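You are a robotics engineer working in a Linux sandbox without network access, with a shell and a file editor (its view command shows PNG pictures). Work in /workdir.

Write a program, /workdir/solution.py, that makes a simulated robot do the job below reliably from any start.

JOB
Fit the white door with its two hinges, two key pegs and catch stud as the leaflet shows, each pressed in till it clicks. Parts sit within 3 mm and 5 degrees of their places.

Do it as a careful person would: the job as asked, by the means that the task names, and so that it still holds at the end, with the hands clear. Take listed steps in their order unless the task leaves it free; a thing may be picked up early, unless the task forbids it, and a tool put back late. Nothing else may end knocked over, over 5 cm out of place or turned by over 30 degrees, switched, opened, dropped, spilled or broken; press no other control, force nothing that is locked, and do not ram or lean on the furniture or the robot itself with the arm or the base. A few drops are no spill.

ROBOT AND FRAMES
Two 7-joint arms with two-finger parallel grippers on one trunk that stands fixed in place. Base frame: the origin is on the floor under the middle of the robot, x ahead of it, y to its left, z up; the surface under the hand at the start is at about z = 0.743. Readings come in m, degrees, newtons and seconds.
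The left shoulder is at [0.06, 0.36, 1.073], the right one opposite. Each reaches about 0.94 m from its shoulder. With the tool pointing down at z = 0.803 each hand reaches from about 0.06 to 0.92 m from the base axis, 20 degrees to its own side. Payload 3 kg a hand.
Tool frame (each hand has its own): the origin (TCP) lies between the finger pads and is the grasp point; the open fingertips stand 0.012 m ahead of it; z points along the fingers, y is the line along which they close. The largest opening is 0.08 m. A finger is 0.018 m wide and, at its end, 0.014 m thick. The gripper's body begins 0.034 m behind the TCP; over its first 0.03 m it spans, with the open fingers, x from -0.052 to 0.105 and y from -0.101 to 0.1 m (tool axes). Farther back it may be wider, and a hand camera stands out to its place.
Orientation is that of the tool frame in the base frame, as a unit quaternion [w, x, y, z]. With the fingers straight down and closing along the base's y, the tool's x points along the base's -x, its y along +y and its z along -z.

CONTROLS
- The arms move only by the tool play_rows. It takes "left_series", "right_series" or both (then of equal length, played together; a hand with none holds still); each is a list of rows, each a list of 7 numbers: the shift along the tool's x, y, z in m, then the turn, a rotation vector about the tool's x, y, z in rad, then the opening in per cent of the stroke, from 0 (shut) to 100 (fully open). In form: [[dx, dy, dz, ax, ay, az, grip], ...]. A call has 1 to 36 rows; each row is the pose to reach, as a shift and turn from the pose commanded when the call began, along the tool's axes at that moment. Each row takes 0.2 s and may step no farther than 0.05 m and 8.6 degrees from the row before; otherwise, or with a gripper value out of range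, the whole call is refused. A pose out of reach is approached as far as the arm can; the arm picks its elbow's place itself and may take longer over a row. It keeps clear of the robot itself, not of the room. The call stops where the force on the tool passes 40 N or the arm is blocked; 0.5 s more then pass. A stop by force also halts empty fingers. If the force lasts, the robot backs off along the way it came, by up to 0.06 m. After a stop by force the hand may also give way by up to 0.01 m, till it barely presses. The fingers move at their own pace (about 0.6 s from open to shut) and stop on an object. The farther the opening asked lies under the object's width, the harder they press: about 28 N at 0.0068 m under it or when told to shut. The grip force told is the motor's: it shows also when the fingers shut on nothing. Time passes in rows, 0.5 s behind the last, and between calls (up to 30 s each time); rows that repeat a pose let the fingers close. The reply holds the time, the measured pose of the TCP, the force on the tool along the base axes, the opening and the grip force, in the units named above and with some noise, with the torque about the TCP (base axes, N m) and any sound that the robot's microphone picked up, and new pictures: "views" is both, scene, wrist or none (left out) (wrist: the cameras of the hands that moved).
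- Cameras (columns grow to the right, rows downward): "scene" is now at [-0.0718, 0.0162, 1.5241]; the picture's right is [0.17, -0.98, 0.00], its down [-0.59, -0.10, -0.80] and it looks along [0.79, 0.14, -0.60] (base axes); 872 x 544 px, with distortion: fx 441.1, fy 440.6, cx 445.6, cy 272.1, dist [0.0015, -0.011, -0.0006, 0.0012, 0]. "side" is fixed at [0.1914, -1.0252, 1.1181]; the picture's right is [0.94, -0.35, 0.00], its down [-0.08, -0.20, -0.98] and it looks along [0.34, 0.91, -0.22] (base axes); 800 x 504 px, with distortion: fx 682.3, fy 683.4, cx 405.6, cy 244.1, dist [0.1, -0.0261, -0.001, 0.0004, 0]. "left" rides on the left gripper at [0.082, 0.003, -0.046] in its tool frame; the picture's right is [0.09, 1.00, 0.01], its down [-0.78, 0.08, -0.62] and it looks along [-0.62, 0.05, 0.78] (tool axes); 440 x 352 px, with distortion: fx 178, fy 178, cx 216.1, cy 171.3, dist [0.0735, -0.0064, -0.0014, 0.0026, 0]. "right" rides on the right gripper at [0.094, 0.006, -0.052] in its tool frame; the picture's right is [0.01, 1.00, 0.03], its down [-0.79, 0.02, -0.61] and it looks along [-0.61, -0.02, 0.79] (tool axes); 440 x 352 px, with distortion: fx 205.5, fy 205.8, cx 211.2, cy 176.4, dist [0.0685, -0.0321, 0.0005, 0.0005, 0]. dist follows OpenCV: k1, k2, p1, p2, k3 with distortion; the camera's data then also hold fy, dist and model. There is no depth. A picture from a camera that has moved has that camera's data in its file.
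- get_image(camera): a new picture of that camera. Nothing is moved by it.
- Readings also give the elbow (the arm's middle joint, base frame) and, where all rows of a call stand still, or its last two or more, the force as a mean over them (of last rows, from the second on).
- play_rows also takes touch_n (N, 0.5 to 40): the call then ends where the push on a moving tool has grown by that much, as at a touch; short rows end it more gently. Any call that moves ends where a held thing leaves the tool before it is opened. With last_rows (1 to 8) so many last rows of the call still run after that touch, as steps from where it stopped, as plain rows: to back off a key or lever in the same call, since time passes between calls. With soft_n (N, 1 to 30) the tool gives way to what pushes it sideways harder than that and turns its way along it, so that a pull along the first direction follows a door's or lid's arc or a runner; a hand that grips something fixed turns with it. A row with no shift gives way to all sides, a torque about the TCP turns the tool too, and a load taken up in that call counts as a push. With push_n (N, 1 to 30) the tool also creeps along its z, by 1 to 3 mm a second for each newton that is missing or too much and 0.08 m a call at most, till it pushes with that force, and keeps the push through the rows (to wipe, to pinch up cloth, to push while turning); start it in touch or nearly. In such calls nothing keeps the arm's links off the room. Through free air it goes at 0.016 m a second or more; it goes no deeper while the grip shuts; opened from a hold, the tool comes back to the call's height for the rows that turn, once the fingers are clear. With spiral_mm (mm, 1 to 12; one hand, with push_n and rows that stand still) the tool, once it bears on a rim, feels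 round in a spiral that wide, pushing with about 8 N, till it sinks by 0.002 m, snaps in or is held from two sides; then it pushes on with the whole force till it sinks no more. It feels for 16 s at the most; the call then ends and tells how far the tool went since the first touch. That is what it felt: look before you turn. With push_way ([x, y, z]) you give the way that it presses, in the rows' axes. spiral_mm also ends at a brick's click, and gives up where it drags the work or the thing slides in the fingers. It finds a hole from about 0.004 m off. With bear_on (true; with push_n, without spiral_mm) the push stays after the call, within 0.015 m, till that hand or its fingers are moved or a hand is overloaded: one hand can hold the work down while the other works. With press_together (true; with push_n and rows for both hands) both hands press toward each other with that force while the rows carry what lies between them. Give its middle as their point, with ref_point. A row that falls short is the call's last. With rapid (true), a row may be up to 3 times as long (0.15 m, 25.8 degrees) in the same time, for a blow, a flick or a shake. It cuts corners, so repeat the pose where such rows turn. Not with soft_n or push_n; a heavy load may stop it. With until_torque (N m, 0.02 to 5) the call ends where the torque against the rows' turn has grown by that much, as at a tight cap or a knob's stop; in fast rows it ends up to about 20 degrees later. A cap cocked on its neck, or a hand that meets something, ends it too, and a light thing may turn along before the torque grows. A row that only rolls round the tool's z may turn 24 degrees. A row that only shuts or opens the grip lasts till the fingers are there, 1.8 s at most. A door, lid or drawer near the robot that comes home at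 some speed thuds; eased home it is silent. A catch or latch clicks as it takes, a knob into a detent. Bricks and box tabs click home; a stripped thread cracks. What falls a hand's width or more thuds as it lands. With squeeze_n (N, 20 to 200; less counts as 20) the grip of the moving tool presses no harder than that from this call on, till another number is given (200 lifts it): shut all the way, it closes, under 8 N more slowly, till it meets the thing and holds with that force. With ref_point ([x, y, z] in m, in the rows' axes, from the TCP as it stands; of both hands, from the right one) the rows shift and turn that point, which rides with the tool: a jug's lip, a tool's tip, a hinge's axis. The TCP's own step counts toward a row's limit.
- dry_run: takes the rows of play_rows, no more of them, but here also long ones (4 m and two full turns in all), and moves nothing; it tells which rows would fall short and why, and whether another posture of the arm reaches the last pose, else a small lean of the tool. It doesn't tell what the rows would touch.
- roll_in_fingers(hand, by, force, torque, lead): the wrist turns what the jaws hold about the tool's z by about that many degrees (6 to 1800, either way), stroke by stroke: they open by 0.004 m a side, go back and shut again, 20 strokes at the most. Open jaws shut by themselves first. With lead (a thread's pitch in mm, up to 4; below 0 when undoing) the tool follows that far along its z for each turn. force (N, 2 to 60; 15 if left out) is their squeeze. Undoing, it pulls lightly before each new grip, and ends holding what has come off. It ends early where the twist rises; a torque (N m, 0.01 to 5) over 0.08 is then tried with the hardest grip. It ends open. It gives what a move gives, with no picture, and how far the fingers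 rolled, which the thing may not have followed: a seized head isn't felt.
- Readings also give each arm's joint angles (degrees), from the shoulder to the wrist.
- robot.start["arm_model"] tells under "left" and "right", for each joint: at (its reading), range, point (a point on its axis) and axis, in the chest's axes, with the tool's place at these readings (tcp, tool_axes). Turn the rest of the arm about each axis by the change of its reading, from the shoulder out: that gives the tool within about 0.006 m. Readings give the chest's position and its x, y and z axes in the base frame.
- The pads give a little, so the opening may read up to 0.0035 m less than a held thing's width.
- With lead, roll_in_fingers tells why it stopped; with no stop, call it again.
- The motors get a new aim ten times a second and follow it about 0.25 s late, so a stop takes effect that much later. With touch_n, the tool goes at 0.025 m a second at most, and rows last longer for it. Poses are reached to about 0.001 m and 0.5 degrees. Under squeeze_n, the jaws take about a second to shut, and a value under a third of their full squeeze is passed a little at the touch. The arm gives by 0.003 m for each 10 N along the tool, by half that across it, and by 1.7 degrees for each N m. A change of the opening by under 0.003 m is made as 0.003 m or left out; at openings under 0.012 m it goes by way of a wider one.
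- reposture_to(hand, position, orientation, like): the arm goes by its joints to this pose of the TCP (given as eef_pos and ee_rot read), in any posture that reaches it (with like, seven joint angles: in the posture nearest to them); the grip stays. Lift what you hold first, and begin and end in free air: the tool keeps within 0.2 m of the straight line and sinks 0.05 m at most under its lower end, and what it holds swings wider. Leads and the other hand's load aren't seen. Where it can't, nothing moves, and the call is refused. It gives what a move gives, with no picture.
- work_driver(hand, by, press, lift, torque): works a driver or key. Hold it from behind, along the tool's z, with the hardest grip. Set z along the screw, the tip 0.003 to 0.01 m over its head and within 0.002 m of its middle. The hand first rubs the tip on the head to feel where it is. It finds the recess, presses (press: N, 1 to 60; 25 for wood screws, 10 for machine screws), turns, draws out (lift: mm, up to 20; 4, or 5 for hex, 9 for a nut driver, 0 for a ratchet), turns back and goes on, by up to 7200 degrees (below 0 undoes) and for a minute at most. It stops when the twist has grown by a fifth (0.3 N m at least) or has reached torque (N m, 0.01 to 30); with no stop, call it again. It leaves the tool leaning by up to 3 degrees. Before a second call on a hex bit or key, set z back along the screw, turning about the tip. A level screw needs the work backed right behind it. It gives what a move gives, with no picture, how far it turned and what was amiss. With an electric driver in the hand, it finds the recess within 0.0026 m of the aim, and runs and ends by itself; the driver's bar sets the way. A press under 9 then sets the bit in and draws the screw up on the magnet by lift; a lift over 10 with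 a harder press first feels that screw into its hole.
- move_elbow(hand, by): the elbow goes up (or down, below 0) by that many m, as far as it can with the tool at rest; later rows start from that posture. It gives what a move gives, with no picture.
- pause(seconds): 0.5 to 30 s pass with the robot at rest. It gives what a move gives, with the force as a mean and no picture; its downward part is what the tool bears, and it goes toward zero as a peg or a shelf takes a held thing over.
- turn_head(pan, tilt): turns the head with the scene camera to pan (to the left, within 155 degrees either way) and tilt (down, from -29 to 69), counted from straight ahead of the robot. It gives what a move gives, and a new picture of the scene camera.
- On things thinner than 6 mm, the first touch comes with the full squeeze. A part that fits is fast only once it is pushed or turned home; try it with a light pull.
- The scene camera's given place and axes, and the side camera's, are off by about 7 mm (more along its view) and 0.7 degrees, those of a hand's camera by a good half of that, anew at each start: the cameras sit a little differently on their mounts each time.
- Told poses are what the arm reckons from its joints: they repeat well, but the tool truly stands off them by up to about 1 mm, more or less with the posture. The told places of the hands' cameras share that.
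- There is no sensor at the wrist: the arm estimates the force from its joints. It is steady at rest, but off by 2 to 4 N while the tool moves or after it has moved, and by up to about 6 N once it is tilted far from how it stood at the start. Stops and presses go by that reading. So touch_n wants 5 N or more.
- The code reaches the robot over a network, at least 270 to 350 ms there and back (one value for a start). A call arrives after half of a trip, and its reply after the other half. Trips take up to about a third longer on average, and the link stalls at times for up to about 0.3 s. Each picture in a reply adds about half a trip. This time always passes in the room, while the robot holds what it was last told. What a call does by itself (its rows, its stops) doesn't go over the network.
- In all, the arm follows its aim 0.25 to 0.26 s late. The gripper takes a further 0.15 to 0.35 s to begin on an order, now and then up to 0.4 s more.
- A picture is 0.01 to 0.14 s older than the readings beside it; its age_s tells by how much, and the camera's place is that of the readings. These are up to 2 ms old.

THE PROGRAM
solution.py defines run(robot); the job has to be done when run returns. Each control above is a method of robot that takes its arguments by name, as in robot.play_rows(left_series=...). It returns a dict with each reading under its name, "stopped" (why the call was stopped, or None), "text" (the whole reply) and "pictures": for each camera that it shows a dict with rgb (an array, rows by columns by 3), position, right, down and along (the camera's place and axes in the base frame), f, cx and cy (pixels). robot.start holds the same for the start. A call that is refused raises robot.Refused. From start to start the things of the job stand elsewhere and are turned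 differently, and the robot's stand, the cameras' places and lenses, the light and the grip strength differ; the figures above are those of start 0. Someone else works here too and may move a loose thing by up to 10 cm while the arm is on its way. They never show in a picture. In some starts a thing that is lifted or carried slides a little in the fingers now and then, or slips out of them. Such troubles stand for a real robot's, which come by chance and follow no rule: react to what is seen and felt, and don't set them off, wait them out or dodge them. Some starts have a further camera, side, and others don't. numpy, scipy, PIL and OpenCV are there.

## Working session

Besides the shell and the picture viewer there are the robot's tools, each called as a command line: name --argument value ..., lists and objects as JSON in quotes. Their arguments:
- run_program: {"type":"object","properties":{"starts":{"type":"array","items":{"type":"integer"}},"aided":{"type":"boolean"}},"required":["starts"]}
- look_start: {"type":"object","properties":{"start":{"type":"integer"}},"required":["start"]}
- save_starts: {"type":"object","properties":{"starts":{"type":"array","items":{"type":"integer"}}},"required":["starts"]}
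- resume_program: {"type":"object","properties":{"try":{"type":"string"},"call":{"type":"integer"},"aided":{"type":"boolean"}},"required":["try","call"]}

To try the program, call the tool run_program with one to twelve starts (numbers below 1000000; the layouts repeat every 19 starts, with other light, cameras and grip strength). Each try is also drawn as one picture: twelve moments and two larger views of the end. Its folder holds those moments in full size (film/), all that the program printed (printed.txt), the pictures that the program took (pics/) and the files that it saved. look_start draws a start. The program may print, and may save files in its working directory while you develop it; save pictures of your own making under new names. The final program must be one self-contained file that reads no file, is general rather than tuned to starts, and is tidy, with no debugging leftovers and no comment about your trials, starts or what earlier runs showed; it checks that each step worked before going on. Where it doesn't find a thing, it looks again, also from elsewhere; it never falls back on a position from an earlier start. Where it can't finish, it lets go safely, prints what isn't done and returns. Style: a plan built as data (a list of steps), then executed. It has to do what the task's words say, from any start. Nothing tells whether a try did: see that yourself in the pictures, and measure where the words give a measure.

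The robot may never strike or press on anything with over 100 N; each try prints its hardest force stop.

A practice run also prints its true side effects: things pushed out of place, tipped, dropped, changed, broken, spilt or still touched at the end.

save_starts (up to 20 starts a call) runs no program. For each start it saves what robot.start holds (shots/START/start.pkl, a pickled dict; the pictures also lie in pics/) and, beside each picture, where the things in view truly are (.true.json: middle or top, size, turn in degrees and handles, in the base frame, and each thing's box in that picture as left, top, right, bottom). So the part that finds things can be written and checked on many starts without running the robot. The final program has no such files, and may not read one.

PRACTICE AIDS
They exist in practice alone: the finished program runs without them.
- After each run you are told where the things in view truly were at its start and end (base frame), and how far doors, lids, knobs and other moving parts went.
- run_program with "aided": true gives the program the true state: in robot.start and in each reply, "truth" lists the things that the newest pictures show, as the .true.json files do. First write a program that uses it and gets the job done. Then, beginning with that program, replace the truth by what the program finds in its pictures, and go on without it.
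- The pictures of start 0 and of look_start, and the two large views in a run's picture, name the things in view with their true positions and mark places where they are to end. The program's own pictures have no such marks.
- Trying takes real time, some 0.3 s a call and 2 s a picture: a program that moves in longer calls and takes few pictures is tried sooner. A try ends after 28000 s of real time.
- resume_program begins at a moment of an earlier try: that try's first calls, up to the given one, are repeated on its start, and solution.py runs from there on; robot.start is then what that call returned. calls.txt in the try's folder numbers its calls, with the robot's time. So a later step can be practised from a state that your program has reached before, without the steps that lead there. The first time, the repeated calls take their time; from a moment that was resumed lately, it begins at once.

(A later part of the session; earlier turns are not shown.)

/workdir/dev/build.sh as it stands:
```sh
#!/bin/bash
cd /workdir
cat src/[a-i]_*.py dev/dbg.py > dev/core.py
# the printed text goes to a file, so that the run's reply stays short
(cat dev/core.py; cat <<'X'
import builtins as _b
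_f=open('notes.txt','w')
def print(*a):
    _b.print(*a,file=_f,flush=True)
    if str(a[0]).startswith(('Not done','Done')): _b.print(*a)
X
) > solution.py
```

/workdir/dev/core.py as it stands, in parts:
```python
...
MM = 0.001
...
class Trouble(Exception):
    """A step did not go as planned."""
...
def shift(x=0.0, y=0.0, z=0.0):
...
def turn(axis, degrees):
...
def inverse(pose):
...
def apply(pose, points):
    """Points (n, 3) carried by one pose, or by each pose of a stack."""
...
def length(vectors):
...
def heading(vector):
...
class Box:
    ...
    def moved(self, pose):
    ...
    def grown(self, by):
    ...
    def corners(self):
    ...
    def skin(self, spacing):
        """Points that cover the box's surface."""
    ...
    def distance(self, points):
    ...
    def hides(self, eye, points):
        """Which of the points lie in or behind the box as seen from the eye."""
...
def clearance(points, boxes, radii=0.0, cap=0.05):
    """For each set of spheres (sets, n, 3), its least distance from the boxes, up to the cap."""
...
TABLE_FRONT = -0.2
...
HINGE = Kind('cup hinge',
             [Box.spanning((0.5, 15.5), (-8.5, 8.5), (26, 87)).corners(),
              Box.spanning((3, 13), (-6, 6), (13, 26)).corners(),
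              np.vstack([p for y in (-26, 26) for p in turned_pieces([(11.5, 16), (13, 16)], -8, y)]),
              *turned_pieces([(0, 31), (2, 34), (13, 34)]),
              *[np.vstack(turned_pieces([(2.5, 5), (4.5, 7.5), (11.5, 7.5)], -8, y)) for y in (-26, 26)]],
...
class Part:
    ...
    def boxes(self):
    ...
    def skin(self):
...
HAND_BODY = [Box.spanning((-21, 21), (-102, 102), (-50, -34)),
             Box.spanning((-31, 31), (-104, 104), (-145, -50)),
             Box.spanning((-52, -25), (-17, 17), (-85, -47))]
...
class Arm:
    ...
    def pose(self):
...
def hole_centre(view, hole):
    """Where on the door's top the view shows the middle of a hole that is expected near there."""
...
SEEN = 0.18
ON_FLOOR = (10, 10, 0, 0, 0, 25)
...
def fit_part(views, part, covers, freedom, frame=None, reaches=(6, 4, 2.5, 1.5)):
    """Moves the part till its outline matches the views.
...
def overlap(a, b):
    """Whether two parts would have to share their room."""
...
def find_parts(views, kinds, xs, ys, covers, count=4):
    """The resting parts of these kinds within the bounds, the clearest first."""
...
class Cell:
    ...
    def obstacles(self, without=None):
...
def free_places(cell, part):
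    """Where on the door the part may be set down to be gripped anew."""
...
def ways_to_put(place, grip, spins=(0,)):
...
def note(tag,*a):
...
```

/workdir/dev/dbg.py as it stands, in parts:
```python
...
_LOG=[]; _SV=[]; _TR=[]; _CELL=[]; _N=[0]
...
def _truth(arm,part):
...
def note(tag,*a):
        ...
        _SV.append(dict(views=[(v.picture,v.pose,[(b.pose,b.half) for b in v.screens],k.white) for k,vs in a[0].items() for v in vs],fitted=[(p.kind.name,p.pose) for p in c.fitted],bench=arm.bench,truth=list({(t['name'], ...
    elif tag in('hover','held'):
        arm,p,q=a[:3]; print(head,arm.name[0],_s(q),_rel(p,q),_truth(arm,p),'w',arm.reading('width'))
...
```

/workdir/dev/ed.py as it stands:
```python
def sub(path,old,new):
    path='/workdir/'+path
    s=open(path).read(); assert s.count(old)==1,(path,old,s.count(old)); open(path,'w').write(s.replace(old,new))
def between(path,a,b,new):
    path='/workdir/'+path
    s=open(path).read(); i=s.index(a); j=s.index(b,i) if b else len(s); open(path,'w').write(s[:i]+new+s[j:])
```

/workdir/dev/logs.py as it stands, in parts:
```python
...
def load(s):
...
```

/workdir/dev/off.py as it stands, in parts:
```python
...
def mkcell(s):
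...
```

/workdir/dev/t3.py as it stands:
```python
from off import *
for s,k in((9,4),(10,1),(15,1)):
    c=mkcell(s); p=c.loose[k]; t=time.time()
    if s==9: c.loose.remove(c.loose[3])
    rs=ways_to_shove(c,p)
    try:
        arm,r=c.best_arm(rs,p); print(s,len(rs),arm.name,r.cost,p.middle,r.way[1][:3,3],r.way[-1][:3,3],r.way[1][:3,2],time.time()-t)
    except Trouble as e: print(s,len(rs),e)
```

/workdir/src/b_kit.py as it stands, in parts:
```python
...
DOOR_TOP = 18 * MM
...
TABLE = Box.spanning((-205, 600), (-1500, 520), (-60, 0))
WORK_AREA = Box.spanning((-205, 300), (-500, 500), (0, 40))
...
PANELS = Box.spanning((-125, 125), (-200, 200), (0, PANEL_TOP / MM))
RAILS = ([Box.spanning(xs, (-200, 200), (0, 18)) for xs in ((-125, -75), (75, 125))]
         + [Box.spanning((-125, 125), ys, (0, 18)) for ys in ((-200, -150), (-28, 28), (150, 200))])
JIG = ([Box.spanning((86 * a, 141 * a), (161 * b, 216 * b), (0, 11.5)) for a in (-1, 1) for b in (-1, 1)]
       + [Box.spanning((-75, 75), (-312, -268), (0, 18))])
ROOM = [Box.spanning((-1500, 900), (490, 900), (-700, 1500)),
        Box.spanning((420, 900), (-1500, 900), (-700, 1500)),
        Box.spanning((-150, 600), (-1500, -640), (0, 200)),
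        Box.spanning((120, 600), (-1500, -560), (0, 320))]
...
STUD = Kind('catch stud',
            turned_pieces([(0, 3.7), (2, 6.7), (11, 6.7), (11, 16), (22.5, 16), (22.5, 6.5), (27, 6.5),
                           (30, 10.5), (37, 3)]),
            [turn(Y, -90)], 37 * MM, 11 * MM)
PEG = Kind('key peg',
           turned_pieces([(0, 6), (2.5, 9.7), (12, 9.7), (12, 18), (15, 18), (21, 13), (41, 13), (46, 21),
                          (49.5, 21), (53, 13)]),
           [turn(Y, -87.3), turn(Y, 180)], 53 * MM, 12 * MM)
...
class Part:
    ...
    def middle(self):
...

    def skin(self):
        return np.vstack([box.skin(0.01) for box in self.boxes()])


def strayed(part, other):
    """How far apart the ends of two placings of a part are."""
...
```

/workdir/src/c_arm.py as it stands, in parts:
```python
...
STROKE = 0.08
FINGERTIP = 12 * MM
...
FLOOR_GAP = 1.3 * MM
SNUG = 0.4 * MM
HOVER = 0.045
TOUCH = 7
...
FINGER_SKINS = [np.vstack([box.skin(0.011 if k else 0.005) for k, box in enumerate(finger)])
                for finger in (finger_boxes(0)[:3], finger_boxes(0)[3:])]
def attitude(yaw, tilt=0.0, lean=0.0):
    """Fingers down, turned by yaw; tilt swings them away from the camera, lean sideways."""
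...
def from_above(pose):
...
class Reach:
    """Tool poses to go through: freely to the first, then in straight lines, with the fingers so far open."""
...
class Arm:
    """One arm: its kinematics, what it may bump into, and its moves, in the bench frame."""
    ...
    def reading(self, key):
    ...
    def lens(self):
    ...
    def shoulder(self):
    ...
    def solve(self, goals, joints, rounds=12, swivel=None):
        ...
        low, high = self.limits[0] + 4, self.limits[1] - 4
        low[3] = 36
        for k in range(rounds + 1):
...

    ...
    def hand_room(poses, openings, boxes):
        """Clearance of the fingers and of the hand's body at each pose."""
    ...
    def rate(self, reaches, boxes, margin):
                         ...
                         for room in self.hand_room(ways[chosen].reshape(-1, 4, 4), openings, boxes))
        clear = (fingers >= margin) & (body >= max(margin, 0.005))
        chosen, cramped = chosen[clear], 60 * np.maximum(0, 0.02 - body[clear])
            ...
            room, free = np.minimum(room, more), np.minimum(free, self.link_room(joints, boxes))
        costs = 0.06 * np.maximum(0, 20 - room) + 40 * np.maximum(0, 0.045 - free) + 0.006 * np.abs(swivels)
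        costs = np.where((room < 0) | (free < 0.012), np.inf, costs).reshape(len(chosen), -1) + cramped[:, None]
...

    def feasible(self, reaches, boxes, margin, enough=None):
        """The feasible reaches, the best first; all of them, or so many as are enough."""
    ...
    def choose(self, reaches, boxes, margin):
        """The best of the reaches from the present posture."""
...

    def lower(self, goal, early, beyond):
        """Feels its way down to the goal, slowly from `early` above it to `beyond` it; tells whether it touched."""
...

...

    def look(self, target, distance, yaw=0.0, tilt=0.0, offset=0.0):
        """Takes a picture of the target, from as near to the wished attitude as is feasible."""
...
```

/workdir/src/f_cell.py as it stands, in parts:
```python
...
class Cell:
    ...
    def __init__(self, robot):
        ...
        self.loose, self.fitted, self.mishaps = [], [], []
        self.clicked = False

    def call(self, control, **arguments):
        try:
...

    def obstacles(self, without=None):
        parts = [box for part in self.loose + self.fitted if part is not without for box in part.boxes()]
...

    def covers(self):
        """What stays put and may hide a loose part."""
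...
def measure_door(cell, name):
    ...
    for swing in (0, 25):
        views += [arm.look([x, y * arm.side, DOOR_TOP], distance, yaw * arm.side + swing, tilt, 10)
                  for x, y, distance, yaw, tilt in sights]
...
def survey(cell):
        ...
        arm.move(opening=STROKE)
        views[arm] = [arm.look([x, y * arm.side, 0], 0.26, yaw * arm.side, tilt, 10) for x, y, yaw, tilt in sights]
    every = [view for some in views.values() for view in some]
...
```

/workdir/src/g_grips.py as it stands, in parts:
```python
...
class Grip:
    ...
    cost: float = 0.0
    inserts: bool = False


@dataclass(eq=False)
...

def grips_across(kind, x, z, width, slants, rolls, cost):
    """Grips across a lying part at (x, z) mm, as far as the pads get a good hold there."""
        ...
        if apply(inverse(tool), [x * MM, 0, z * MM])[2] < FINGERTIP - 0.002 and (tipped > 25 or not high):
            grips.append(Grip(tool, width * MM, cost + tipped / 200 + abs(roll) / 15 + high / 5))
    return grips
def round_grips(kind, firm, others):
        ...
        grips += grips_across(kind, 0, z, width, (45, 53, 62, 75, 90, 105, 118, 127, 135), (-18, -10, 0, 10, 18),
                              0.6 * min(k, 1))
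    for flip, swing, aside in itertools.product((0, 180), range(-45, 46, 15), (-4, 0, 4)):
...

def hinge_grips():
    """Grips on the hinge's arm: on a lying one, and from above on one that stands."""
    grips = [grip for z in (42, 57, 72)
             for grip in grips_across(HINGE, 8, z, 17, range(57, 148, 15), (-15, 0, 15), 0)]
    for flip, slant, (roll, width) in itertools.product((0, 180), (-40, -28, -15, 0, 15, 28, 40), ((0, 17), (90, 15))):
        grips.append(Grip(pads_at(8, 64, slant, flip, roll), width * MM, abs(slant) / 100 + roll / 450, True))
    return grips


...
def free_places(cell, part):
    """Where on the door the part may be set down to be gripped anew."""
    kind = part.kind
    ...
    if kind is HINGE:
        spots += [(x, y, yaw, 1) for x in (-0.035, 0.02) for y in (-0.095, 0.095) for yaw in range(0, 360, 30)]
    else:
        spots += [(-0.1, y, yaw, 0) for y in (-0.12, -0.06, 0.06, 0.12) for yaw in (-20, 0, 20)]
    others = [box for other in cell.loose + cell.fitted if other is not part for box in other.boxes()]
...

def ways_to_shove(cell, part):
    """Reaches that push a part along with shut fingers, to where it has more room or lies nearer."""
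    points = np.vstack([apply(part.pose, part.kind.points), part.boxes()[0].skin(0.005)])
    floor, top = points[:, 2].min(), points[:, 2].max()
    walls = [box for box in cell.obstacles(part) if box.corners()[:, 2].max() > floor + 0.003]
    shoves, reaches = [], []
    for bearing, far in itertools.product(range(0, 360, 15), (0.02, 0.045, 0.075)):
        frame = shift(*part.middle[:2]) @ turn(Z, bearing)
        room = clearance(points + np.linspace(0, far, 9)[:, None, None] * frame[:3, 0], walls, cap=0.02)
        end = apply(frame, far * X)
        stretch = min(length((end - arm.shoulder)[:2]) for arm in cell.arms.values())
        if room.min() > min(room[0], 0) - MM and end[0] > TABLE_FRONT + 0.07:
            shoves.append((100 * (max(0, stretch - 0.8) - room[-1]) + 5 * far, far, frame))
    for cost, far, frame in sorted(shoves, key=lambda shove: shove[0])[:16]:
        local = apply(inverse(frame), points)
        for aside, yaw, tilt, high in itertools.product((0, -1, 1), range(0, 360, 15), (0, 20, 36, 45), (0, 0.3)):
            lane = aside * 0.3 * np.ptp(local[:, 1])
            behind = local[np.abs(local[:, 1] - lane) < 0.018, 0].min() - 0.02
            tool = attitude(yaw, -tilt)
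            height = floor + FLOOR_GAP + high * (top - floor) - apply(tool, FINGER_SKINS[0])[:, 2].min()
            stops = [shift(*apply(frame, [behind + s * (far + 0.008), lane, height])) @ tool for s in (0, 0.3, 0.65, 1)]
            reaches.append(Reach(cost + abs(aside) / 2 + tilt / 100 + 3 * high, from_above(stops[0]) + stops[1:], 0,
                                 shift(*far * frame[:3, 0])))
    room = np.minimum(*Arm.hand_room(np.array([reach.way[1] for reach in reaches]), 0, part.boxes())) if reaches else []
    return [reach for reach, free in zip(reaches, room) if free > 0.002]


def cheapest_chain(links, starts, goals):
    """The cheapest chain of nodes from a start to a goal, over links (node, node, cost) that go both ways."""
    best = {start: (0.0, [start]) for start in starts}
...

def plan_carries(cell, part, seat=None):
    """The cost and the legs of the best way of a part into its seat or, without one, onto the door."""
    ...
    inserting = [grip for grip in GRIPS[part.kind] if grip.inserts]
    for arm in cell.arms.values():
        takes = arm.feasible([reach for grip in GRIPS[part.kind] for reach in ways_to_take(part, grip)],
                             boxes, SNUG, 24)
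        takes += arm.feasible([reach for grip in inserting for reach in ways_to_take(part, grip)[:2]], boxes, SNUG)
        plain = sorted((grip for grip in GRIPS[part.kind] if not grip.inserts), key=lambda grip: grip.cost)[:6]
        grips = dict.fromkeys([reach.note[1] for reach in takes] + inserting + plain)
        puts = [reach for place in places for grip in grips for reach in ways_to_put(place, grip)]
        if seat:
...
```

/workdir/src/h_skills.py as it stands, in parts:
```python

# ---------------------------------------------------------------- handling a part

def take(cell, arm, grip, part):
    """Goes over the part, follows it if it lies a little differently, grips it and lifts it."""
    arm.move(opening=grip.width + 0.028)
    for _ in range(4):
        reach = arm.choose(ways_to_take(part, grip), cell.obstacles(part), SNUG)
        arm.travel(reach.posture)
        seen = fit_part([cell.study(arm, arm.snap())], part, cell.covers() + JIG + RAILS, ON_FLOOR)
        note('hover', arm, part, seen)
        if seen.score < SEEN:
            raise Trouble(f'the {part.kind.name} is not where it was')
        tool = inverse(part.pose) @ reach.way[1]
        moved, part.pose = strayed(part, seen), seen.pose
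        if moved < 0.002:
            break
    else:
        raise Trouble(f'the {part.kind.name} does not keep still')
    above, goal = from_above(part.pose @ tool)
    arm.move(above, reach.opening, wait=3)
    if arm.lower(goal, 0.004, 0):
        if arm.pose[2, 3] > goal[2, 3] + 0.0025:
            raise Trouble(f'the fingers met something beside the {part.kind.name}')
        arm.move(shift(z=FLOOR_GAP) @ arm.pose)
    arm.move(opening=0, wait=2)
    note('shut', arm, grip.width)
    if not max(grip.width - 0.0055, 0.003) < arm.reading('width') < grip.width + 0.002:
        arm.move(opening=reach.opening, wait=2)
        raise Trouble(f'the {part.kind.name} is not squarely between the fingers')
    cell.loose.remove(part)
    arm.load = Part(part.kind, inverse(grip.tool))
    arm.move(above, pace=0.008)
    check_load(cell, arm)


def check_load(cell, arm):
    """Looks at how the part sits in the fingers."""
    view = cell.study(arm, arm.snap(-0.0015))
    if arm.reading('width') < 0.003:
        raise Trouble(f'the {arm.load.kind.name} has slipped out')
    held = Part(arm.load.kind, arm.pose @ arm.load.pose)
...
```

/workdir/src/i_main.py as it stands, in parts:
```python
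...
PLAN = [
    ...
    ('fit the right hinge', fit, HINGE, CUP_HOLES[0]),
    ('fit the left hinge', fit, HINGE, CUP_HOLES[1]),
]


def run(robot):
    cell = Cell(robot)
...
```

```bash
cd /workdir/dev && python - <<'E'
from ed import *
sub('src/c_arm.py','low[3] = 36','low[3] = 29')
sub('src/c_arm.py','0.06 * np.maximum(0, 20 - room)','0.05 * np.maximum(0, 25 - room)')
sub('src/c_arm.py','body >= max(margin, 0.005)','body >= max(margin, 0.004)')
sub('src/g_grips.py','''    inserts: bool = False
''','''    inserts: bool = False
    usual: bool = False
''')
sub('src/g_grips.py','''+ abs(roll) / 15 + high / 5))''','''+ abs(roll) / 15 + high / 5,
                              usual=slant in usual and not roll and not high))''')
sub('src/g_grips.py','slants, rolls, cost):','slants, rolls, cost, usual):')
sub('src/g_grips.py','0.6 * min(k, 1))','0.6 if k else 0, () if k else (75, 90, 105))')
between('src/g_grips.py','def hinge_grips','    for flip, slant, (roll','''def hinge_grips():
    """Grips on the arm or a dowel of a lying hinge, and from above on the arm of one that stands."""
    grips = [grip for z, usual in ((42, ()), (57, (72, 102)), (72, (57, 72, 87)))
             for grip in grips_across(HINGE, 8, z, 17, range(57, 148, 15), (0,), 0, usual)]
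    for flip, side, swing in itertools.product((90, 270), (-1, 1), (0, 15, 28)):
        tool = shift(-8 * MM, 27 * MM * side, 7 * MM) @ turn(Y, 12) @ pads_at(0, 0, 90, flip, swing * side)
        grips.append(Grip(off_floor(HINGE, tool), 13 * MM, 1.8 + swing / 200))
''')
sub('src/g_grips.py','''        plain = sorted((grip for grip in GRIPS[part.kind] if not grip.inserts), key=lambda grip: grip.cost)[:6]
        grips = dict.fromkeys([reach.note[1] for reach in takes] + inserting + plain)
''','''        grips = dict.fromkeys([reach.note[1] for reach in takes] + inserting + usual)
''')
sub('src/g_grips.py','''    for arm in cell.arms.values():
        takes = arm.feasible([reach for grip in GRIPS[part.kind] for reach in ways_to_take(part, grip)],
                             boxes, SNUG, 24)
''','''    usual = [grip for grip in GRIPS[part.kind] if grip.usual]
    ways = [reach for grip in GRIPS[part.kind] for reach in ways_to_take(part, grip)]
    for arm in cell.arms.values():
        takes = arm.feasible(ways, boxes, SNUG, 24)
''')
between('src/g_grips.py','def ways_to_shove','def cheapest_chain','''def ways_to_shove(cell, part):
    """Reaches that push a part along with shut fingers, to where it has more room or lies nearer."""
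    points = np.vstack([apply(part.pose, part.kind.points), part.boxes()[0].skin(0.005)])
    floor, top = points[:, 2].min(), points[:, 2].max()
    walls = [box for box in cell.obstacles(part) if box.corners()[:, 2].max() > floor + 0.003]
    tools, costs = [], []
    for yaw, tilt, high in itertools.product(range(0, 360, 15), (0, 20, 36, 45), (0, 0.3, 0.55)):
        tool = attitude(yaw, tilt)
        tools.append(shift(z=floor + FLOOR_GAP + high * (top - floor) - apply(tool, FINGER_SKINS[0])[:, 2].min()) @ tool)
        costs.append(tilt / 100 + 3 * high)
    reaches = []
    for bearing in range(0, 360, 15):
        way = turn(Z, bearing)[:3, 0]
        behind = part.middle + way * (((points - part.middle) @ way).min() - 0.016)
        starts = shift(*behind[:2]) @ np.array(tools)
        clear = np.flatnonzero(np.minimum(*Arm.hand_room(starts, 0, part.boxes() + walls)) > MM)
        for far in (0.02, 0.045, 0.075):
            room = clearance(points + np.linspace(0, far, 9)[:, None, None] * way, walls, cap=0.02)
            end = part.middle + far * way
            stretch = min(length((end - arm.shoulder)[:2]) for arm in cell.arms.values())
            if room.min() > min(room[0], 0) - MM and end[0] > TABLE_FRONT + 0.07:
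                cost = 100 * (max(0, stretch - 0.8) - room[-1]) + 5 * far
                steps = [shift(*share * (far + 0.005) * way) for share in (0.3, 0.65, 1)]
                reaches += [Reach(cost + costs[k], from_above(starts[k]) + [step @ starts[k] for step in steps], 0,
                                  shift(*far * way)) for k in clear]
    return reaches


''')
E
./build.sh; python t3.py; (python off.py 0 1 2 3 4 5 6 7 8 9 > o1.txt & python off.py 10 11 12 13 14 15 16 17 18 > o2.txt; wait); cat o1.txt o2.txt | awk '$1==9||$1==10||$1==15||$1==5||$1==11||$1==14||/inf/'
```

```text
9 6369 left 8.865430103477554 [0.102 0.262 0.01 ] [0.102 0.2   0.036] [0.102 0.225 0.036] [ 0.568 -0.152 -0.809] 2.73203706741333
10 4330 right 11.721980476120894 [ 0.152 -0.245  0.01 ] [ 0.11  -0.234  0.023] [ 0.135 -0.241  0.023] [ 0.588  0.    -0.809] 3.03245210647583
15 546 right -0.4877243484716254 [-0.038 -0.253  0.01 ] [ 0.005 -0.253  0.02 ] [-0.075 -0.253  0.02 ] [ 0.  0. -1.] 2.8975861072540283
5 stud 2s [3.1] r:w16z20a40/0
5  peg 3s [5.1 4.3] r:w13z31a90/0->(-100,-120,r0,-0) r:w13z30a30/0
5  peg 2s [5.1] r:w13z31a90/0->(-100,-120,r0,-0) r:w13z30a30/0
5 inge 10s [ 5.5 10.2] l:w17z72a87/0->(-35,95,r1,90) r:w17z64a-28/0
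5 inge 5s [10.8] l:w17z42a132/0->(0,89,r0,-90) l:w17z72a72/0->(-35,-95,r1,180) l:w17z64a-15/0
9 stud 2s [7.] r:w7z1a90/0->(-100,-120,r0,-20) l:w16z20a40/0
9  peg 3s [4.6 5.4] r:w13z31a90/0->(-100,-60,r0,-0) r:w13z30a30/0
9  peg 2s [5.4] r:w13z31a105/0->(-100,-120,r0,-0) l:w13z30a30/0
9 inge 8s [7.6 inf] l:w17z72a102/0->(0,89,r0,-90) l:w17z72a72/0->(-35,-95,r1,180) r:w17z64a-0/0
9 inge 4s [inf] 
10 stud 2s [2.4] l:w16z20a40/0
10  peg 4s [12.4  6.1] r:w21z49a90/0->(-100,-120,r0,-0) l:w13z30a30/0
10  peg 2s [12.4] r:w13z31a45/0->(-100,-120,r0,-0) r:w13z30a30/0
10 inge 10s [5.4 7.1] l:w17z72a87/0->(20,95,r1,90) l:w17z64a-28/0
10 inge 5s [6.5] l:w17z42a102/0->(0,89,r0,-90) l:w17z72a72/0->(-35,-95,r1,180) l:w17z64a-0/0
11 stud 2s [4.2] r:w16z17a90/0->(-100,-120,r0,-20) r:w16z20a40/0
11  peg 4s [6.1 8.3] r:w21z49a90/0->(-100,-120,r0,-0) l:w13z30a30/0
11  peg 2s [8.3] r:w53z26a90/0->(-100,-120,r0,20) l:w13z30a30/0
11 inge 9s [ 5.4 12.8] l:w17z72a87/0->(-35,-95,r1,-150) r:w17z64a-15/0
11 inge 4s [13.] l:w17z42a132/0->(0,89,r0,-90) l:w17z72a72/0->(-35,95,r1,90) l:w17z64a-15/0
14 stud 1s [3.4] r:w16z20a40/0
14  peg 3s [5.8 6.3] r:w13z31a62/0->(-100,-120,r0,-0) l:w13z30a30/0
14  peg 1s [6.3] r:w21z49a75/0->(-100,-120,r0,-0) l:w13z30a30/0
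14 inge 8s [ 7.6 10.6] l:w17z72a87/0->(-35,95,r1,90) r:w17z64a-40/0
14 inge 4s [7.4] l:w17z42a117/0->(0,89,r0,-90) l:w17z72a72/0->(-35,95,r1,90) l:w17z64a-28/0
15 stud 1s [4.3] r:w16z17a90/0->(-100,-120,r0,-20) r:w16z20a40/0
15  peg 4s [inf 4.5] r:w13z31a75/0->(-100,-120,r0,-0) r:w13z30a30/0
15  peg 2s [inf] 
15 inge 10s [4.8 9.8] l:w17z72a87/0->(-35,95,r1,90) r:w17z64a-0/0
15 inge 5s [10.5] l:w17z42a132/0->(-0,89,r0,90) r:w17z57a72/0->(-35,-95,r1,-90) l:w17z64a-28/0
```

```bash
cd /workdir/dev && cat > t4.py <<'E'
from off import *
c=mkcell(9); p=c.loose[4]; c.loose.remove(c.loose[3]); arm=c.arms['left']; boxes=c.obstacles(p)
for g in GRIPS[HINGE]:
    if abs(g.width-0.013)>1e-6: continue
    rs=ways_to_take(p,g); t=p.pose@g.tool
    f=arm.feasible(rs,boxes,SNUG) if rs else []
    pu=arm.feasible([r for pl in free_places(c,p) for r in ways_to_put(pl,g)],boxes,SNUG)
    print(t[:3,3],t[:3,2],t[:3,0],len(rs),len(f),len(pu),arm.hand_room(t[None],0.02,boxes),length((t[:3,3]-arm.shoulder)[:2]),HAND_BODY[0].moved(t).distance(apply(p.pose,HINGE.points)).min())
E
python t4.py
```

```text
[0.13  0.299 0.013] [ 0.  0. -1.] [-1.     0.027 -0.   ] 21 0 2 (array([0.001]), array([0.029])) 0.9051617687631877 0.01259752735973462
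[0.131 0.299 0.015] [-0.259  0.007 -0.966] [-0.966  0.026  0.259] 21 0 3 (array([0.001]), array([0.03])) 0.9059381563245117 0.02181643613374119
[0.131 0.299 0.016] [-0.469  0.013 -0.883] [-0.883  0.024  0.469] 21 0 4 (array([0.001]), array([0.03])) 0.9065700573393468 0.02851050156003919
[0.076 0.3   0.013] [ 0.  0. -1.] [-1.     0.027 -0.   ] 21 0 2 (array([0.001]), array([0.029])) 0.8511669187757687 0.01259752735973462
[0.075 0.3   0.015] [ 0.259 -0.007 -0.966] [-0.966  0.026 -0.259] 21 0 2 (array([0.001]), array([0.025])) 0.8503905404612999 0.021816436133741204
[0.075 0.3   0.016] [ 0.469 -0.013 -0.883] [-0.883  0.024 -0.469] 21 21 1 (array([0.001]), array([0.016])) 0.8497586471667606 0.028510501560039186
[0.13  0.299 0.013] [ 0.  0. -1.] [ 1.    -0.027  0.   ] 21 0 2 (array([0.001]), array([0.029])) 0.9051617687631877 0.01259752735973462
[0.131 0.299 0.015] [-0.259  0.007 -0.966] [ 0.966 -0.026 -0.259] 21 0 3 (array([0.001]), array([0.03])) 0.9059381563245117 0.021816436133741193
[0.131 0.299 0.016] [-0.469  0.013 -0.883] [ 0.883 -0.024 -0.469] 21 0 4 (array([0.001]), array([0.016])) 0.9065700573393468 0.02851050156003919
[0.076 0.3   0.013] [ 0.  0. -1.] [ 1.    -0.027  0.   ] 21 0 2 (array([0.001]), array([0.029])) 0.8511669187757687 0.01259752735973462
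[0.075 0.3   0.015] [ 0.259 -0.007 -0.966] [ 0.966 -0.026  0.259] 21 0 2 (array([0.001]), array([0.025])) 0.8503905404612999 0.021816436133741197
[0.075 0.3   0.016] [ 0.469 -0.013 -0.883] [ 0.883 -0.024  0.469] 21 18 1 (array([0.001]), array([0.018])) 0.8497586471667606 0.028510501560039186
```

```bash
cd /workdir/dev && python - <<'E'
from ed import *
sub('src/g_grips.py','''for yaw in range(0, 360, 30)]
    else:''','''for yaw in range(0, 360, 30)]
        spots += [(x, 0.32, yaw, 0) for x in (-0.08, 0.02) for yaw in range(0, 360, 45)]
    else:''')
sub('src/g_grips.py','"""Where on the door the part may','"""Where the part may')
sub('src/g_grips.py','''            room = clearance(points + np.linspace(0, far, 9)[:, None, None] * way, walls, cap=0.02)
            end = part.middle + far * way
            stretch = min(length((end - arm.shoulder)[:2]) for arm in cell.arms.values())
            if room.min() > min(room[0], 0) - MM and end[0] > TABLE_FRONT + 0.07:
                cost = 100 * (max(0, stretch - 0.8) - room[-1]) + 5 * far
''','''            room = clearance(points + np.linspace(0, far, 9)[:, None, None] * way, walls, cap=0.02)
            end = part.middle + far * way
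            cost = 100 * (stretch(end) - stretch(part.middle) + room[0] - room[-1]) + 5 * far
            if room.min() > min(room[0], 0) - MM and end[0] > TABLE_FRONT + 0.07 and cost < 0.4:
''')
sub('src/g_grips.py','''    reaches = []
    for bearing in range(0, 360, 15):''','''
    def stretch(point):
        return max(0.8, min(length((point - arm.shoulder)[:2]) for arm in cell.arms.values()))

    reaches = []
    for bearing in range(0, 360, 15):''')
between('src/g_grips.py','def plan_carries',None,'''def plan_carries(cell, part, seat):
    """The cost and the legs of the best way of a part into its seat."""
    boxes, places, links = cell.obstacles(part), free_places(cell, part), []
    inserting = [grip for grip in GRIPS[part.kind] if grip.inserts]
    usual = [grip for grip in GRIPS[part.kind] if grip.usual]
    ways = [reach for grip in GRIPS[part.kind] for reach in ways_to_take(part, grip)]
    for arm in cell.arms.values():
        takes = arm.feasible(ways, boxes, SNUG, 24)
        takes += arm.feasible([reach for grip in inserting for reach in ways_to_take(part, grip)[:2]], boxes, SNUG)
        grips = dict.fromkeys([reach.note[1] for reach in takes] + inserting + usual)
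        puts = [reach for place in places for grip in grips for reach in ways_to_put(place, grip)]
        puts += [reach for grip in inserting for reach in ways_to_insert(seat, grip)]
        for reach in takes + arm.feasible(puts, boxes, SNUG):
            place, grip = reach.note
            links.append((place, (arm, grip), 1 + reach.cost + 0.7 * cell.mishaps.count((arm, grip))))
    cost, chain = cheapest_chain(links, part, seat)
    return cost, [Carry(*hold, place) for hold, place in zip(chain[1::2], chain[2::2])]
''')
between('src/g_grips.py','def cheapest_chain','def plan_carries','''def cheapest_chain(links, start, goal):
    """The cheapest chain of nodes from the start to the goal, over links (node, node, cost) that go both ways."""
    best = {start: (0.0, [start])}
    for _ in range(8):
        for a, b, cost in links:
            for here, there in ((a, b), (b, a)):
                if here in best and best[here][0] + cost < best.get(there, (np.inf,))[0]:
                    best[there] = best[here][0] + cost, best[here][1] + [there]
    return best.get(goal, (np.inf, []))


''')
between('src/c_arm.py','    def look(self',None,'''    def look(self, target, distance, yaw=0.0, tilt=0.0, offset=10.0):
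        """Takes a picture of the target, from as near to the wished attitude as is feasible.

        The target shows `offset` degrees above the picture's middle, away from the fingers.
        """
        reaches = []
        aim = self.lens[:3, :3] @ turn(X, offset)[:3, 2]
        for more, swing, tip, lean in itertools.product((1, 1.2, 1.5), range(-180, 180, 15),
                                                        (-15, 0, 12, 25, 40), (-25, 0, 25)):
            pose = shift(*target) @ attitude(yaw + swing, tilt + tip, lean) @ shift(
                *-(self.lens[:3, 3] + aim * distance * more))
            cost = abs(swing) / 20 + abs(tip) / 12 + abs(lean) / 15 + 6 * (more - 1)
            reaches.append(Reach(cost, [pose], self.reading('width')))
        eyes = np.array([apply(reach.way[0], self.lens[:3, 3]) for reach in reaches])
        for box in self.cell.obstacles():
            if box.distance(target) > 0.025:
                for k in np.flatnonzero(box.grown(0.008).hides(target, eyes)):
                    reaches[k].cost += 5
        self.travel(self.choose(reaches, self.cell.obstacles(), 0.02).posture)
        return self.snap()
''')
sub('src/c_arm.py','''    def lower(self''','''    def shut(self, width):
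        """Shuts the fingers on a thing of that width, in small steps till they bear on it."""
        steps = [*np.arange(self.opening - 0.0035, width - 0.004, -0.0035), 0, 0, 0]
        self.opening = 0.0
        self.cell.call('play_rows', **{f'{self.name}_series': [[0] * 6 + [100 * s / STROKE] for s in steps]})

    def push(self, force, rows, slant=0.25, **options):
        """Pushes down with that force; the slant makes up for how the arm gives, away from its shoulder."""
        inward = (self.shoulder - self.pose[:3, 3]) * (1, 1, 0)
        way = self.pose[:3, :3].T @ (slant * inward / length(inward) - Z)
        self.move(wait=rows - 1, push_n=force, push_way=(way / length(way)).tolist(), **options)

    def lower(self''')
sub('src/f_cell.py','arm.look([x, y * arm.side, DOOR_TOP], distance, yaw * arm.side + swing, tilt, 10)','arm.look(np.array([x, y * arm.side, DOOR_TOP]), distance, yaw * arm.side + swing, tilt)')
sub('src/f_cell.py','arm.look([x, y * arm.side, 0], 0.26, yaw * arm.side, tilt, 10)','arm.look(np.array([x, y * arm.side, 0]), 0.26, yaw * arm.side, tilt)')
sub('src/b_kit.py','''

    def skin''','''
    def skin''')
open('/workdir/src/h_skills.py','w').write('''

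# ---------------------------------------------------------------- handling a part

IN_HOLE = {STUD: 2.5 * MM, PEG: 2.5 * MM, HINGE: 6 * MM}


def tool_yaw(pose):
    return heading(pose[:3, 1]) - 90


def inspect(cell, arm, part, yaw):
    """Looks at a loose part from close by and corrects its pose; returns the view."""
    arm.move(opening=STROKE)
    view = cell.study(arm, arm.look(part.middle, 0.1 + 0.9 * part.kind.tall, yaw, 10 * (part.rest == 1), 15))
    covers = cell.covers() + JIG + RAILS
    seen = fit_part([view], part, covers, ON_FLOOR)
    x, y = part.middle[:2]
    for found in find_parts([view], [part.kind], (x - 0.05, x + 0.05), (y - 0.05, y + 0.05), covers, 2):
        if found.score > seen.score + 0.1 and not any(overlap(found, p) for p in cell.loose if p is not part):
            seen = found
    note('look', arm, part, seen)
    if seen.score < SEEN:
        cell.loose.remove(part)
        raise Trouble(f'the {part.kind.name} is not where it was')
    part.pose, part.rest = seen.pose, seen.rest
    return view


def approach(cell, arm, grip, part):
    """Brings the hand over a loose part and makes sure that it still lies there; returns the reach for it."""
    covers = cell.covers() + JIG + RAILS
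    for again in range(3):
        before = replace(part)
        view = inspect(cell, arm, part, tool_yaw(part.pose @ grip.tool))
        reach = arm.choose(ways_to_take(part, grip), cell.obstacles(part), SNUG)
        arm.move(opening=reach.opening + 0.014)
        arm.travel(reach.posture)
        close = cell.study(arm, arm.snap())
        seen = fit_part([close], part, covers, ON_FLOOR)
        note('hover', arm, part, seen)
        if seen.score > SEEN and strayed(part, seen) < 0.004:
            change = fit_part([view, close], part, covers, ON_FLOOR, reaches=(2.5, 1.5)).pose @ inverse(part.pose)
            part.pose = change @ part.pose
            return replace(reach, way=from_above(change @ reach.way[1]))
        if again and strayed(part, before) < 0.002:
            return reach
    raise Trouble(f'the {part.kind.name} does not keep still')


def take(cell, arm, grip, part):
    """Grips a loose part and lifts it."""
    reach = approach(cell, arm, grip, part)
    above, goal = reach.way
    arm.move(above, reach.opening, wait=3)
    if arm.lower(goal, 0.004, 0):
        if arm.pose[2, 3] > goal[2, 3] + 0.0025:
            raise Trouble(f'the fingers met something beside the {part.kind.name}')
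        arm.move(shift(z=FLOOR_GAP) @ arm.pose)
    arm.shut(grip.width)
    note('shut', arm, grip.width)
    if not max(grip.width - 0.0055, 0.003) < arm.reading('width') < grip.width + 0.002:
        arm.move(opening=reach.opening, wait=2)
        raise Trouble(f'the {part.kind.name} is not squarely between the fingers')
    cell.loose.remove(part)
    arm.load = Part(part.kind, inverse(grip.tool))
    arm.move(above, pace=0.008)
    check_load(cell, arm)


def check_load(cell, arm):
    """Looks at how the part sits in the fingers."""
    view = cell.study(arm, arm.snap(-0.0015))
    held = Part(arm.load.kind, arm.pose @ arm.load.pose)
    seen = fit_part([view], held, [], (4, 1, 4, 1, 10, 1), arm.pose)
    note('held', arm, held, seen, view)
    if arm.reading('width') < 0.003:
        raise Trouble(f'the {arm.load.kind.name} has slipped out')


def set_down(cell, arm, grip, place):
    """Sets the held part down and lets go of it, slowly, so that it neither rolls nor topples."""
    reach = arm.choose(ways_to_put(place, grip), cell.obstacles(), SNUG)
    arm.travel(reach.posture)
    check_load(cell, arm)
    above, goal = from_above(place.pose @ inverse(arm.load.pose))
    arm.lower(goal, 0.006, 0.004)
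    note('down', arm, goal)
    arm.move(opening=arm.reading('width') + 0.004, wait=4)
    arm.load = None
    cell.loose.append(place)
    arm.move(opening=reach.opening, wait=2)
    arm.move(above, pace=0.008)


def shove(cell, part):
    """Pushes a part that cannot be gripped as it lies to a better place."""
    arm, reach = cell.best_arm(ways_to_shove(cell, part), part)
    before = replace(part)
    inspect(cell, arm, part, tool_yaw(reach.way[0]))
    if strayed(part, before) > 0.003:
        return
    arm.move(opening=0)
    arm.travel(reach.posture)
    if arm.lower(reach.way[1], 0.004, 0):
        arm.move(shift(z=FLOOR_GAP) @ arm.pose)
    arm.move(reach.way[-1] @ inverse(reach.way[1]) @ arm.pose, pace=0.0025, touch_n=TOUCH + 2)
    note('shoved', arm, reach.way[-1])
    arm.move(shift(z=HOVER) @ arm.pose, pace=0.004)
    part.pose = reach.note @ part.pose
    inspect(cell, arm, part, tool_yaw(reach.way[0]))


def aim(cell, arm, grip, seat, hole):
    """Measures the hole anew, from about where the hand will be, for the door has some play in its jig."""
    yaw = tool_yaw(arm.choose(ways_to_insert(seat, grip), cell.fixtures(), SNUG).way[0])
    arm.move(opening=STROKE)
    for swing in (0, 40):
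        view = arm.look(np.array([hole[0] * MM, hole[1] * MM, DOOR_TOP]), 0.15, yaw + swing, -10)
        centre = hole_centre(view, np.array(hole) * MM)
        if centre is not None:
            note('hole', arm.name, (centre / MM - hole[:2]).round(1))
            seat.pose = seat.kind.seat(centre / MM)
            return


def press(cell, arm, lowest):
    """Presses down, harder and harder, till a click is heard or the tool has sunk to the lowest height."""
    for force in (12, 18, 24, 30, 30):
        if not cell.clicked and arm.pose[2, 3] > lowest:
            arm.push(force, 7)
            note('push', arm, force)
    if not cell.clicked and arm.pose[2, 3] > lowest:
        arm.move(shift(z=-0.012) @ arm.pose, pace=0.4 * MM, touch_n=34)
        note('push', arm, 34)


def insert(cell, arm, grip, seat):
    """Brings the held part into its hole, pushes it as far as the fingers can go, and lets go."""
    kind = seat.kind
    reach = arm.choose(ways_to_insert(seat, grip), cell.obstacles(), SNUG)
    arm.travel(reach.posture)
    check_load(cell, arm)
    goal = reach.way[1] @ inverse(arm.load.pose @ grip.tool)
    entry = entry_depth(kind, grip)

    def depth():
        return entry + goal[2, 3] - arm.pose[2, 3]

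    cell.clicked = False
    arm.move(shift(z=entry + 0.012) @ goal, pace=0.006, touch_n=TOUCH)
    touched = arm.lower(goal, entry + 0.003, 0.004 * (entry == kind.sunk))
    note('entered', arm, goal, depth())
    if depth() < -0.004 or (entry == kind.sunk and not touched):
        raise Trouble(f'the {kind.name} does not meet the door where it should')
    if depth() < IN_HOLE[kind]:
        arm.push(10, 6)
        note('rim', arm, goal, depth())
    if depth() < IN_HOLE[kind] and not cell.clicked:
        arm.push(12, 10, slant=0, spiral_mm=5)
        note('spiral', arm, goal, depth())
    if depth() < IN_HOLE[kind] and not cell.clicked:
        raise Trouble(f'the {kind.name} does not go into its hole')
    press(cell, arm, goal[2, 3] + (-0.005 if entry == kind.sunk else 0.003))
    note('inserted', arm, goal, depth())
    arm.move(opening=reach.opening, wait=3)
    arm.load = None
    cell.fitted.append(seat)
    arm.move(shift(z=HOVER) @ arm.pose, pace=0.008)


def press_home(cell, seat):
    """Presses on the top of a part that stands in its hole, with a fingertip, till it clicks."""
    top = apply(seat.pose, [8 * MM * (seat.kind is HINGE), 0, seat.kind.tall])
    reaches = [Reach(abs(tilt) / 10, from_above(shift(*top) @ attitude(yaw, tilt) @ shift(0, -0.005, -FINGERTIP)), 0)
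               for yaw in range(0, 360, 30) for tilt in (0, 12, 24, 36)]
    arm, reach = cell.best_arm(reaches, seat)
    arm.move(opening=0)
    arm.travel(reach.posture)
    touched = arm.lower(reach.way[1], 0.012, 0.004)
    note('top', arm, reach.way[1])
    if touched:
        press(cell, arm, reach.way[1][2, 3] - 0.004)
    else:
        cell.fitted.remove(seat)
    note('top', arm, reach.way[1])
    arm.move(reach.way[0], pace=0.008)
    if not cell.clicked:
        raise Trouble(f'the {seat.kind.name} has not clicked home')


def fit(cell, kind, hole):
    """Fits one part of that kind into the hole."""
    seat = cell.seats.setdefault(hole, Part(kind, kind.seat(hole)))
    for _ in range(4):
        if seat in cell.fitted:
            break
        if cell.unseen:
            survey(cell)
        plans = [(*plan_carries(cell, part, seat), part) for part in cell.loose if part.kind is kind]
        if not plans:
            raise Trouble(f'no loose {kind.name} is to be seen')
        _, carries, part = min(plans, key=lambda plan: plan[0])
        note('plan', carries)
        if not carries:
            shove(cell, part)
        for carry in carries:
            cell.mishaps.append((carry.arm, carry.grip))
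            if carry.place is seat:
                aim(cell, carry.arm, carry.grip, seat, hole)
            take(cell, carry.arm, carry.grip, part)
            part = carry.place
            (insert if part is seat else set_down)(cell, carry.arm, carry.grip, part)
            cell.mishaps.pop()
    if seat not in cell.fitted:
        raise Trouble(f'the {kind.name} cannot be gripped')
    if not cell.clicked:
        press_home(cell, seat)
    note('RESULT', cell, seat)


def let_go(cell):
    """Takes the hands up from the work and sets down what they hold."""
    for arm in cell.arms.values():
        if arm.load and arm.reading('width') < 0.003:
            arm.load = None
        if arm.pose[2, 3] < 0.12:
            arm.move(shift(z=HOVER) @ arm.pose, pace=0.008)
        if arm.load:
            grip = Grip(inverse(arm.load.pose), arm.reading('width'))
            reaches = [reach for place in free_places(cell, arm.load) for reach in ways_to_put(place, grip)]
            set_down(cell, arm, grip, arm.choose(reaches, cell.obstacles(), SNUG).note[0])
    cell.unseen = [WORK_AREA]
''')
sub('src/f_cell.py','''        self.clicked = False

    def call''','''        self.seats = {}
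        self.clicked = False

    def call''')
between('src/f_cell.py','    def obstacles','    def covers','''    def fixtures(self):
        return [TABLE, PANELS, *RAILS, *JIG, *ROOM, *self.covers()]

    def obstacles(self, without=None):
        parts = [box for part in self.loose + self.fitted if part is not without for box in part.boxes()]
        return [TABLE, PANELS, *RAILS, *JIG, *ROOM, self.leaflet, *self.unseen, *parts]

''')
between('src/i_main.py','def run',None,'''def attempt(cell, title, action, arguments):
    """Does one step, beginning it anew after trouble; tells whether it got done."""
    for again in range(ATTEMPTS):
        try:
            if again:
                let_go(cell)
            action(cell, *arguments)
            return True
        except Trouble as trouble:
            print(f'{title}: {trouble}')
    return False


def run(robot):
    cell = Cell(robot)
    for k, (title, action, *arguments) in enumerate(PLAN):
        if not attempt(cell, title, action, arguments):
            attempt(cell, 'take the hands away', withdraw, [])
            print('Not done:', ', '.join(step[0] for step in PLAN[k:] if step[1] is not withdraw))
            return
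    print('Done: all five fittings have clicked home.')
''')
sub('src/i_main.py','''CUP_HOLES[1]),
]
''','''CUP_HOLES[1]),
    ('take the hands away', withdraw),
]
ATTEMPTS = 6
''')
open('/workdir/src/h_skills.py','a').write('''

def withdraw(cell):
    if any(arm.load for arm in cell.arms.values()):
        let_go(cell)
    for arm in cell.arms.values():
        arm.park()
''')
sub('dev/dbg.py',"elif tag in('hover','held'):","""elif tag=='RESULT':
        c,seat=a; arm=max(c.arms.values(),key=lambda x:np.abs(x.joints-x.home).max()); v=arm.snap()
        _LOG.append((f'done{_N[0]}',v.picture,v.pose,[(b.pose,b.half) for b in v.screens],arm.white,seat.kind.name,seat.pose,seat.pose,arm.pose,arm.bench,c.state.get('truth')))
        print(head,seat.kind.name,c.clicked,_truth(arm,seat))
    elif tag in('hover','held','look'):""")
E
sed -i 's/if not len(chosen):\n            return \[\]//' ../src/c_arm.py; ./build.sh; python off.py 9; python t3.py
```

```text
9 stud 2s [7.] r:w7z1a90/0->(-100,-120,r0,-20) l:w16z20a40/0
9  peg 3s [4.6 5.4] r:w13z31a90/0->(-100,-60,r0,-0) r:w13z30a30/0
9  peg 2s [5.4] r:w13z31a105/0->(-100,-120,r0,-0) l:w13z30a30/0
9 inge 9s [6.8 inf] l:w17z57a102/0->(-80,320,r0,-0) l:w17z72a72/0->(-35,-95,r1,180) r:w17z64a-0/0
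9 inge 4s [14.1] l:w13z6a102/-28->(-80,320,r0,180) l:w17z72a87/0->(-35,-95,r1,180) r:w17z64a-40/0
9 3712 left 1.1288794875424866 [0.102 0.262 0.01 ] [0.102 0.2   0.036] [0.102 0.225 0.036] [ 0.568 -0.152 -0.809] 3.314026355743408
10 1970 neither hand gets at the key peg
15 545 right -0.5898976410347685 [-0.038 -0.253  0.01 ] [ 0.005 -0.253  0.02 ] [-0.075 -0.253  0.02 ] [ 0.  0. -1.] 3.296329975128174
```

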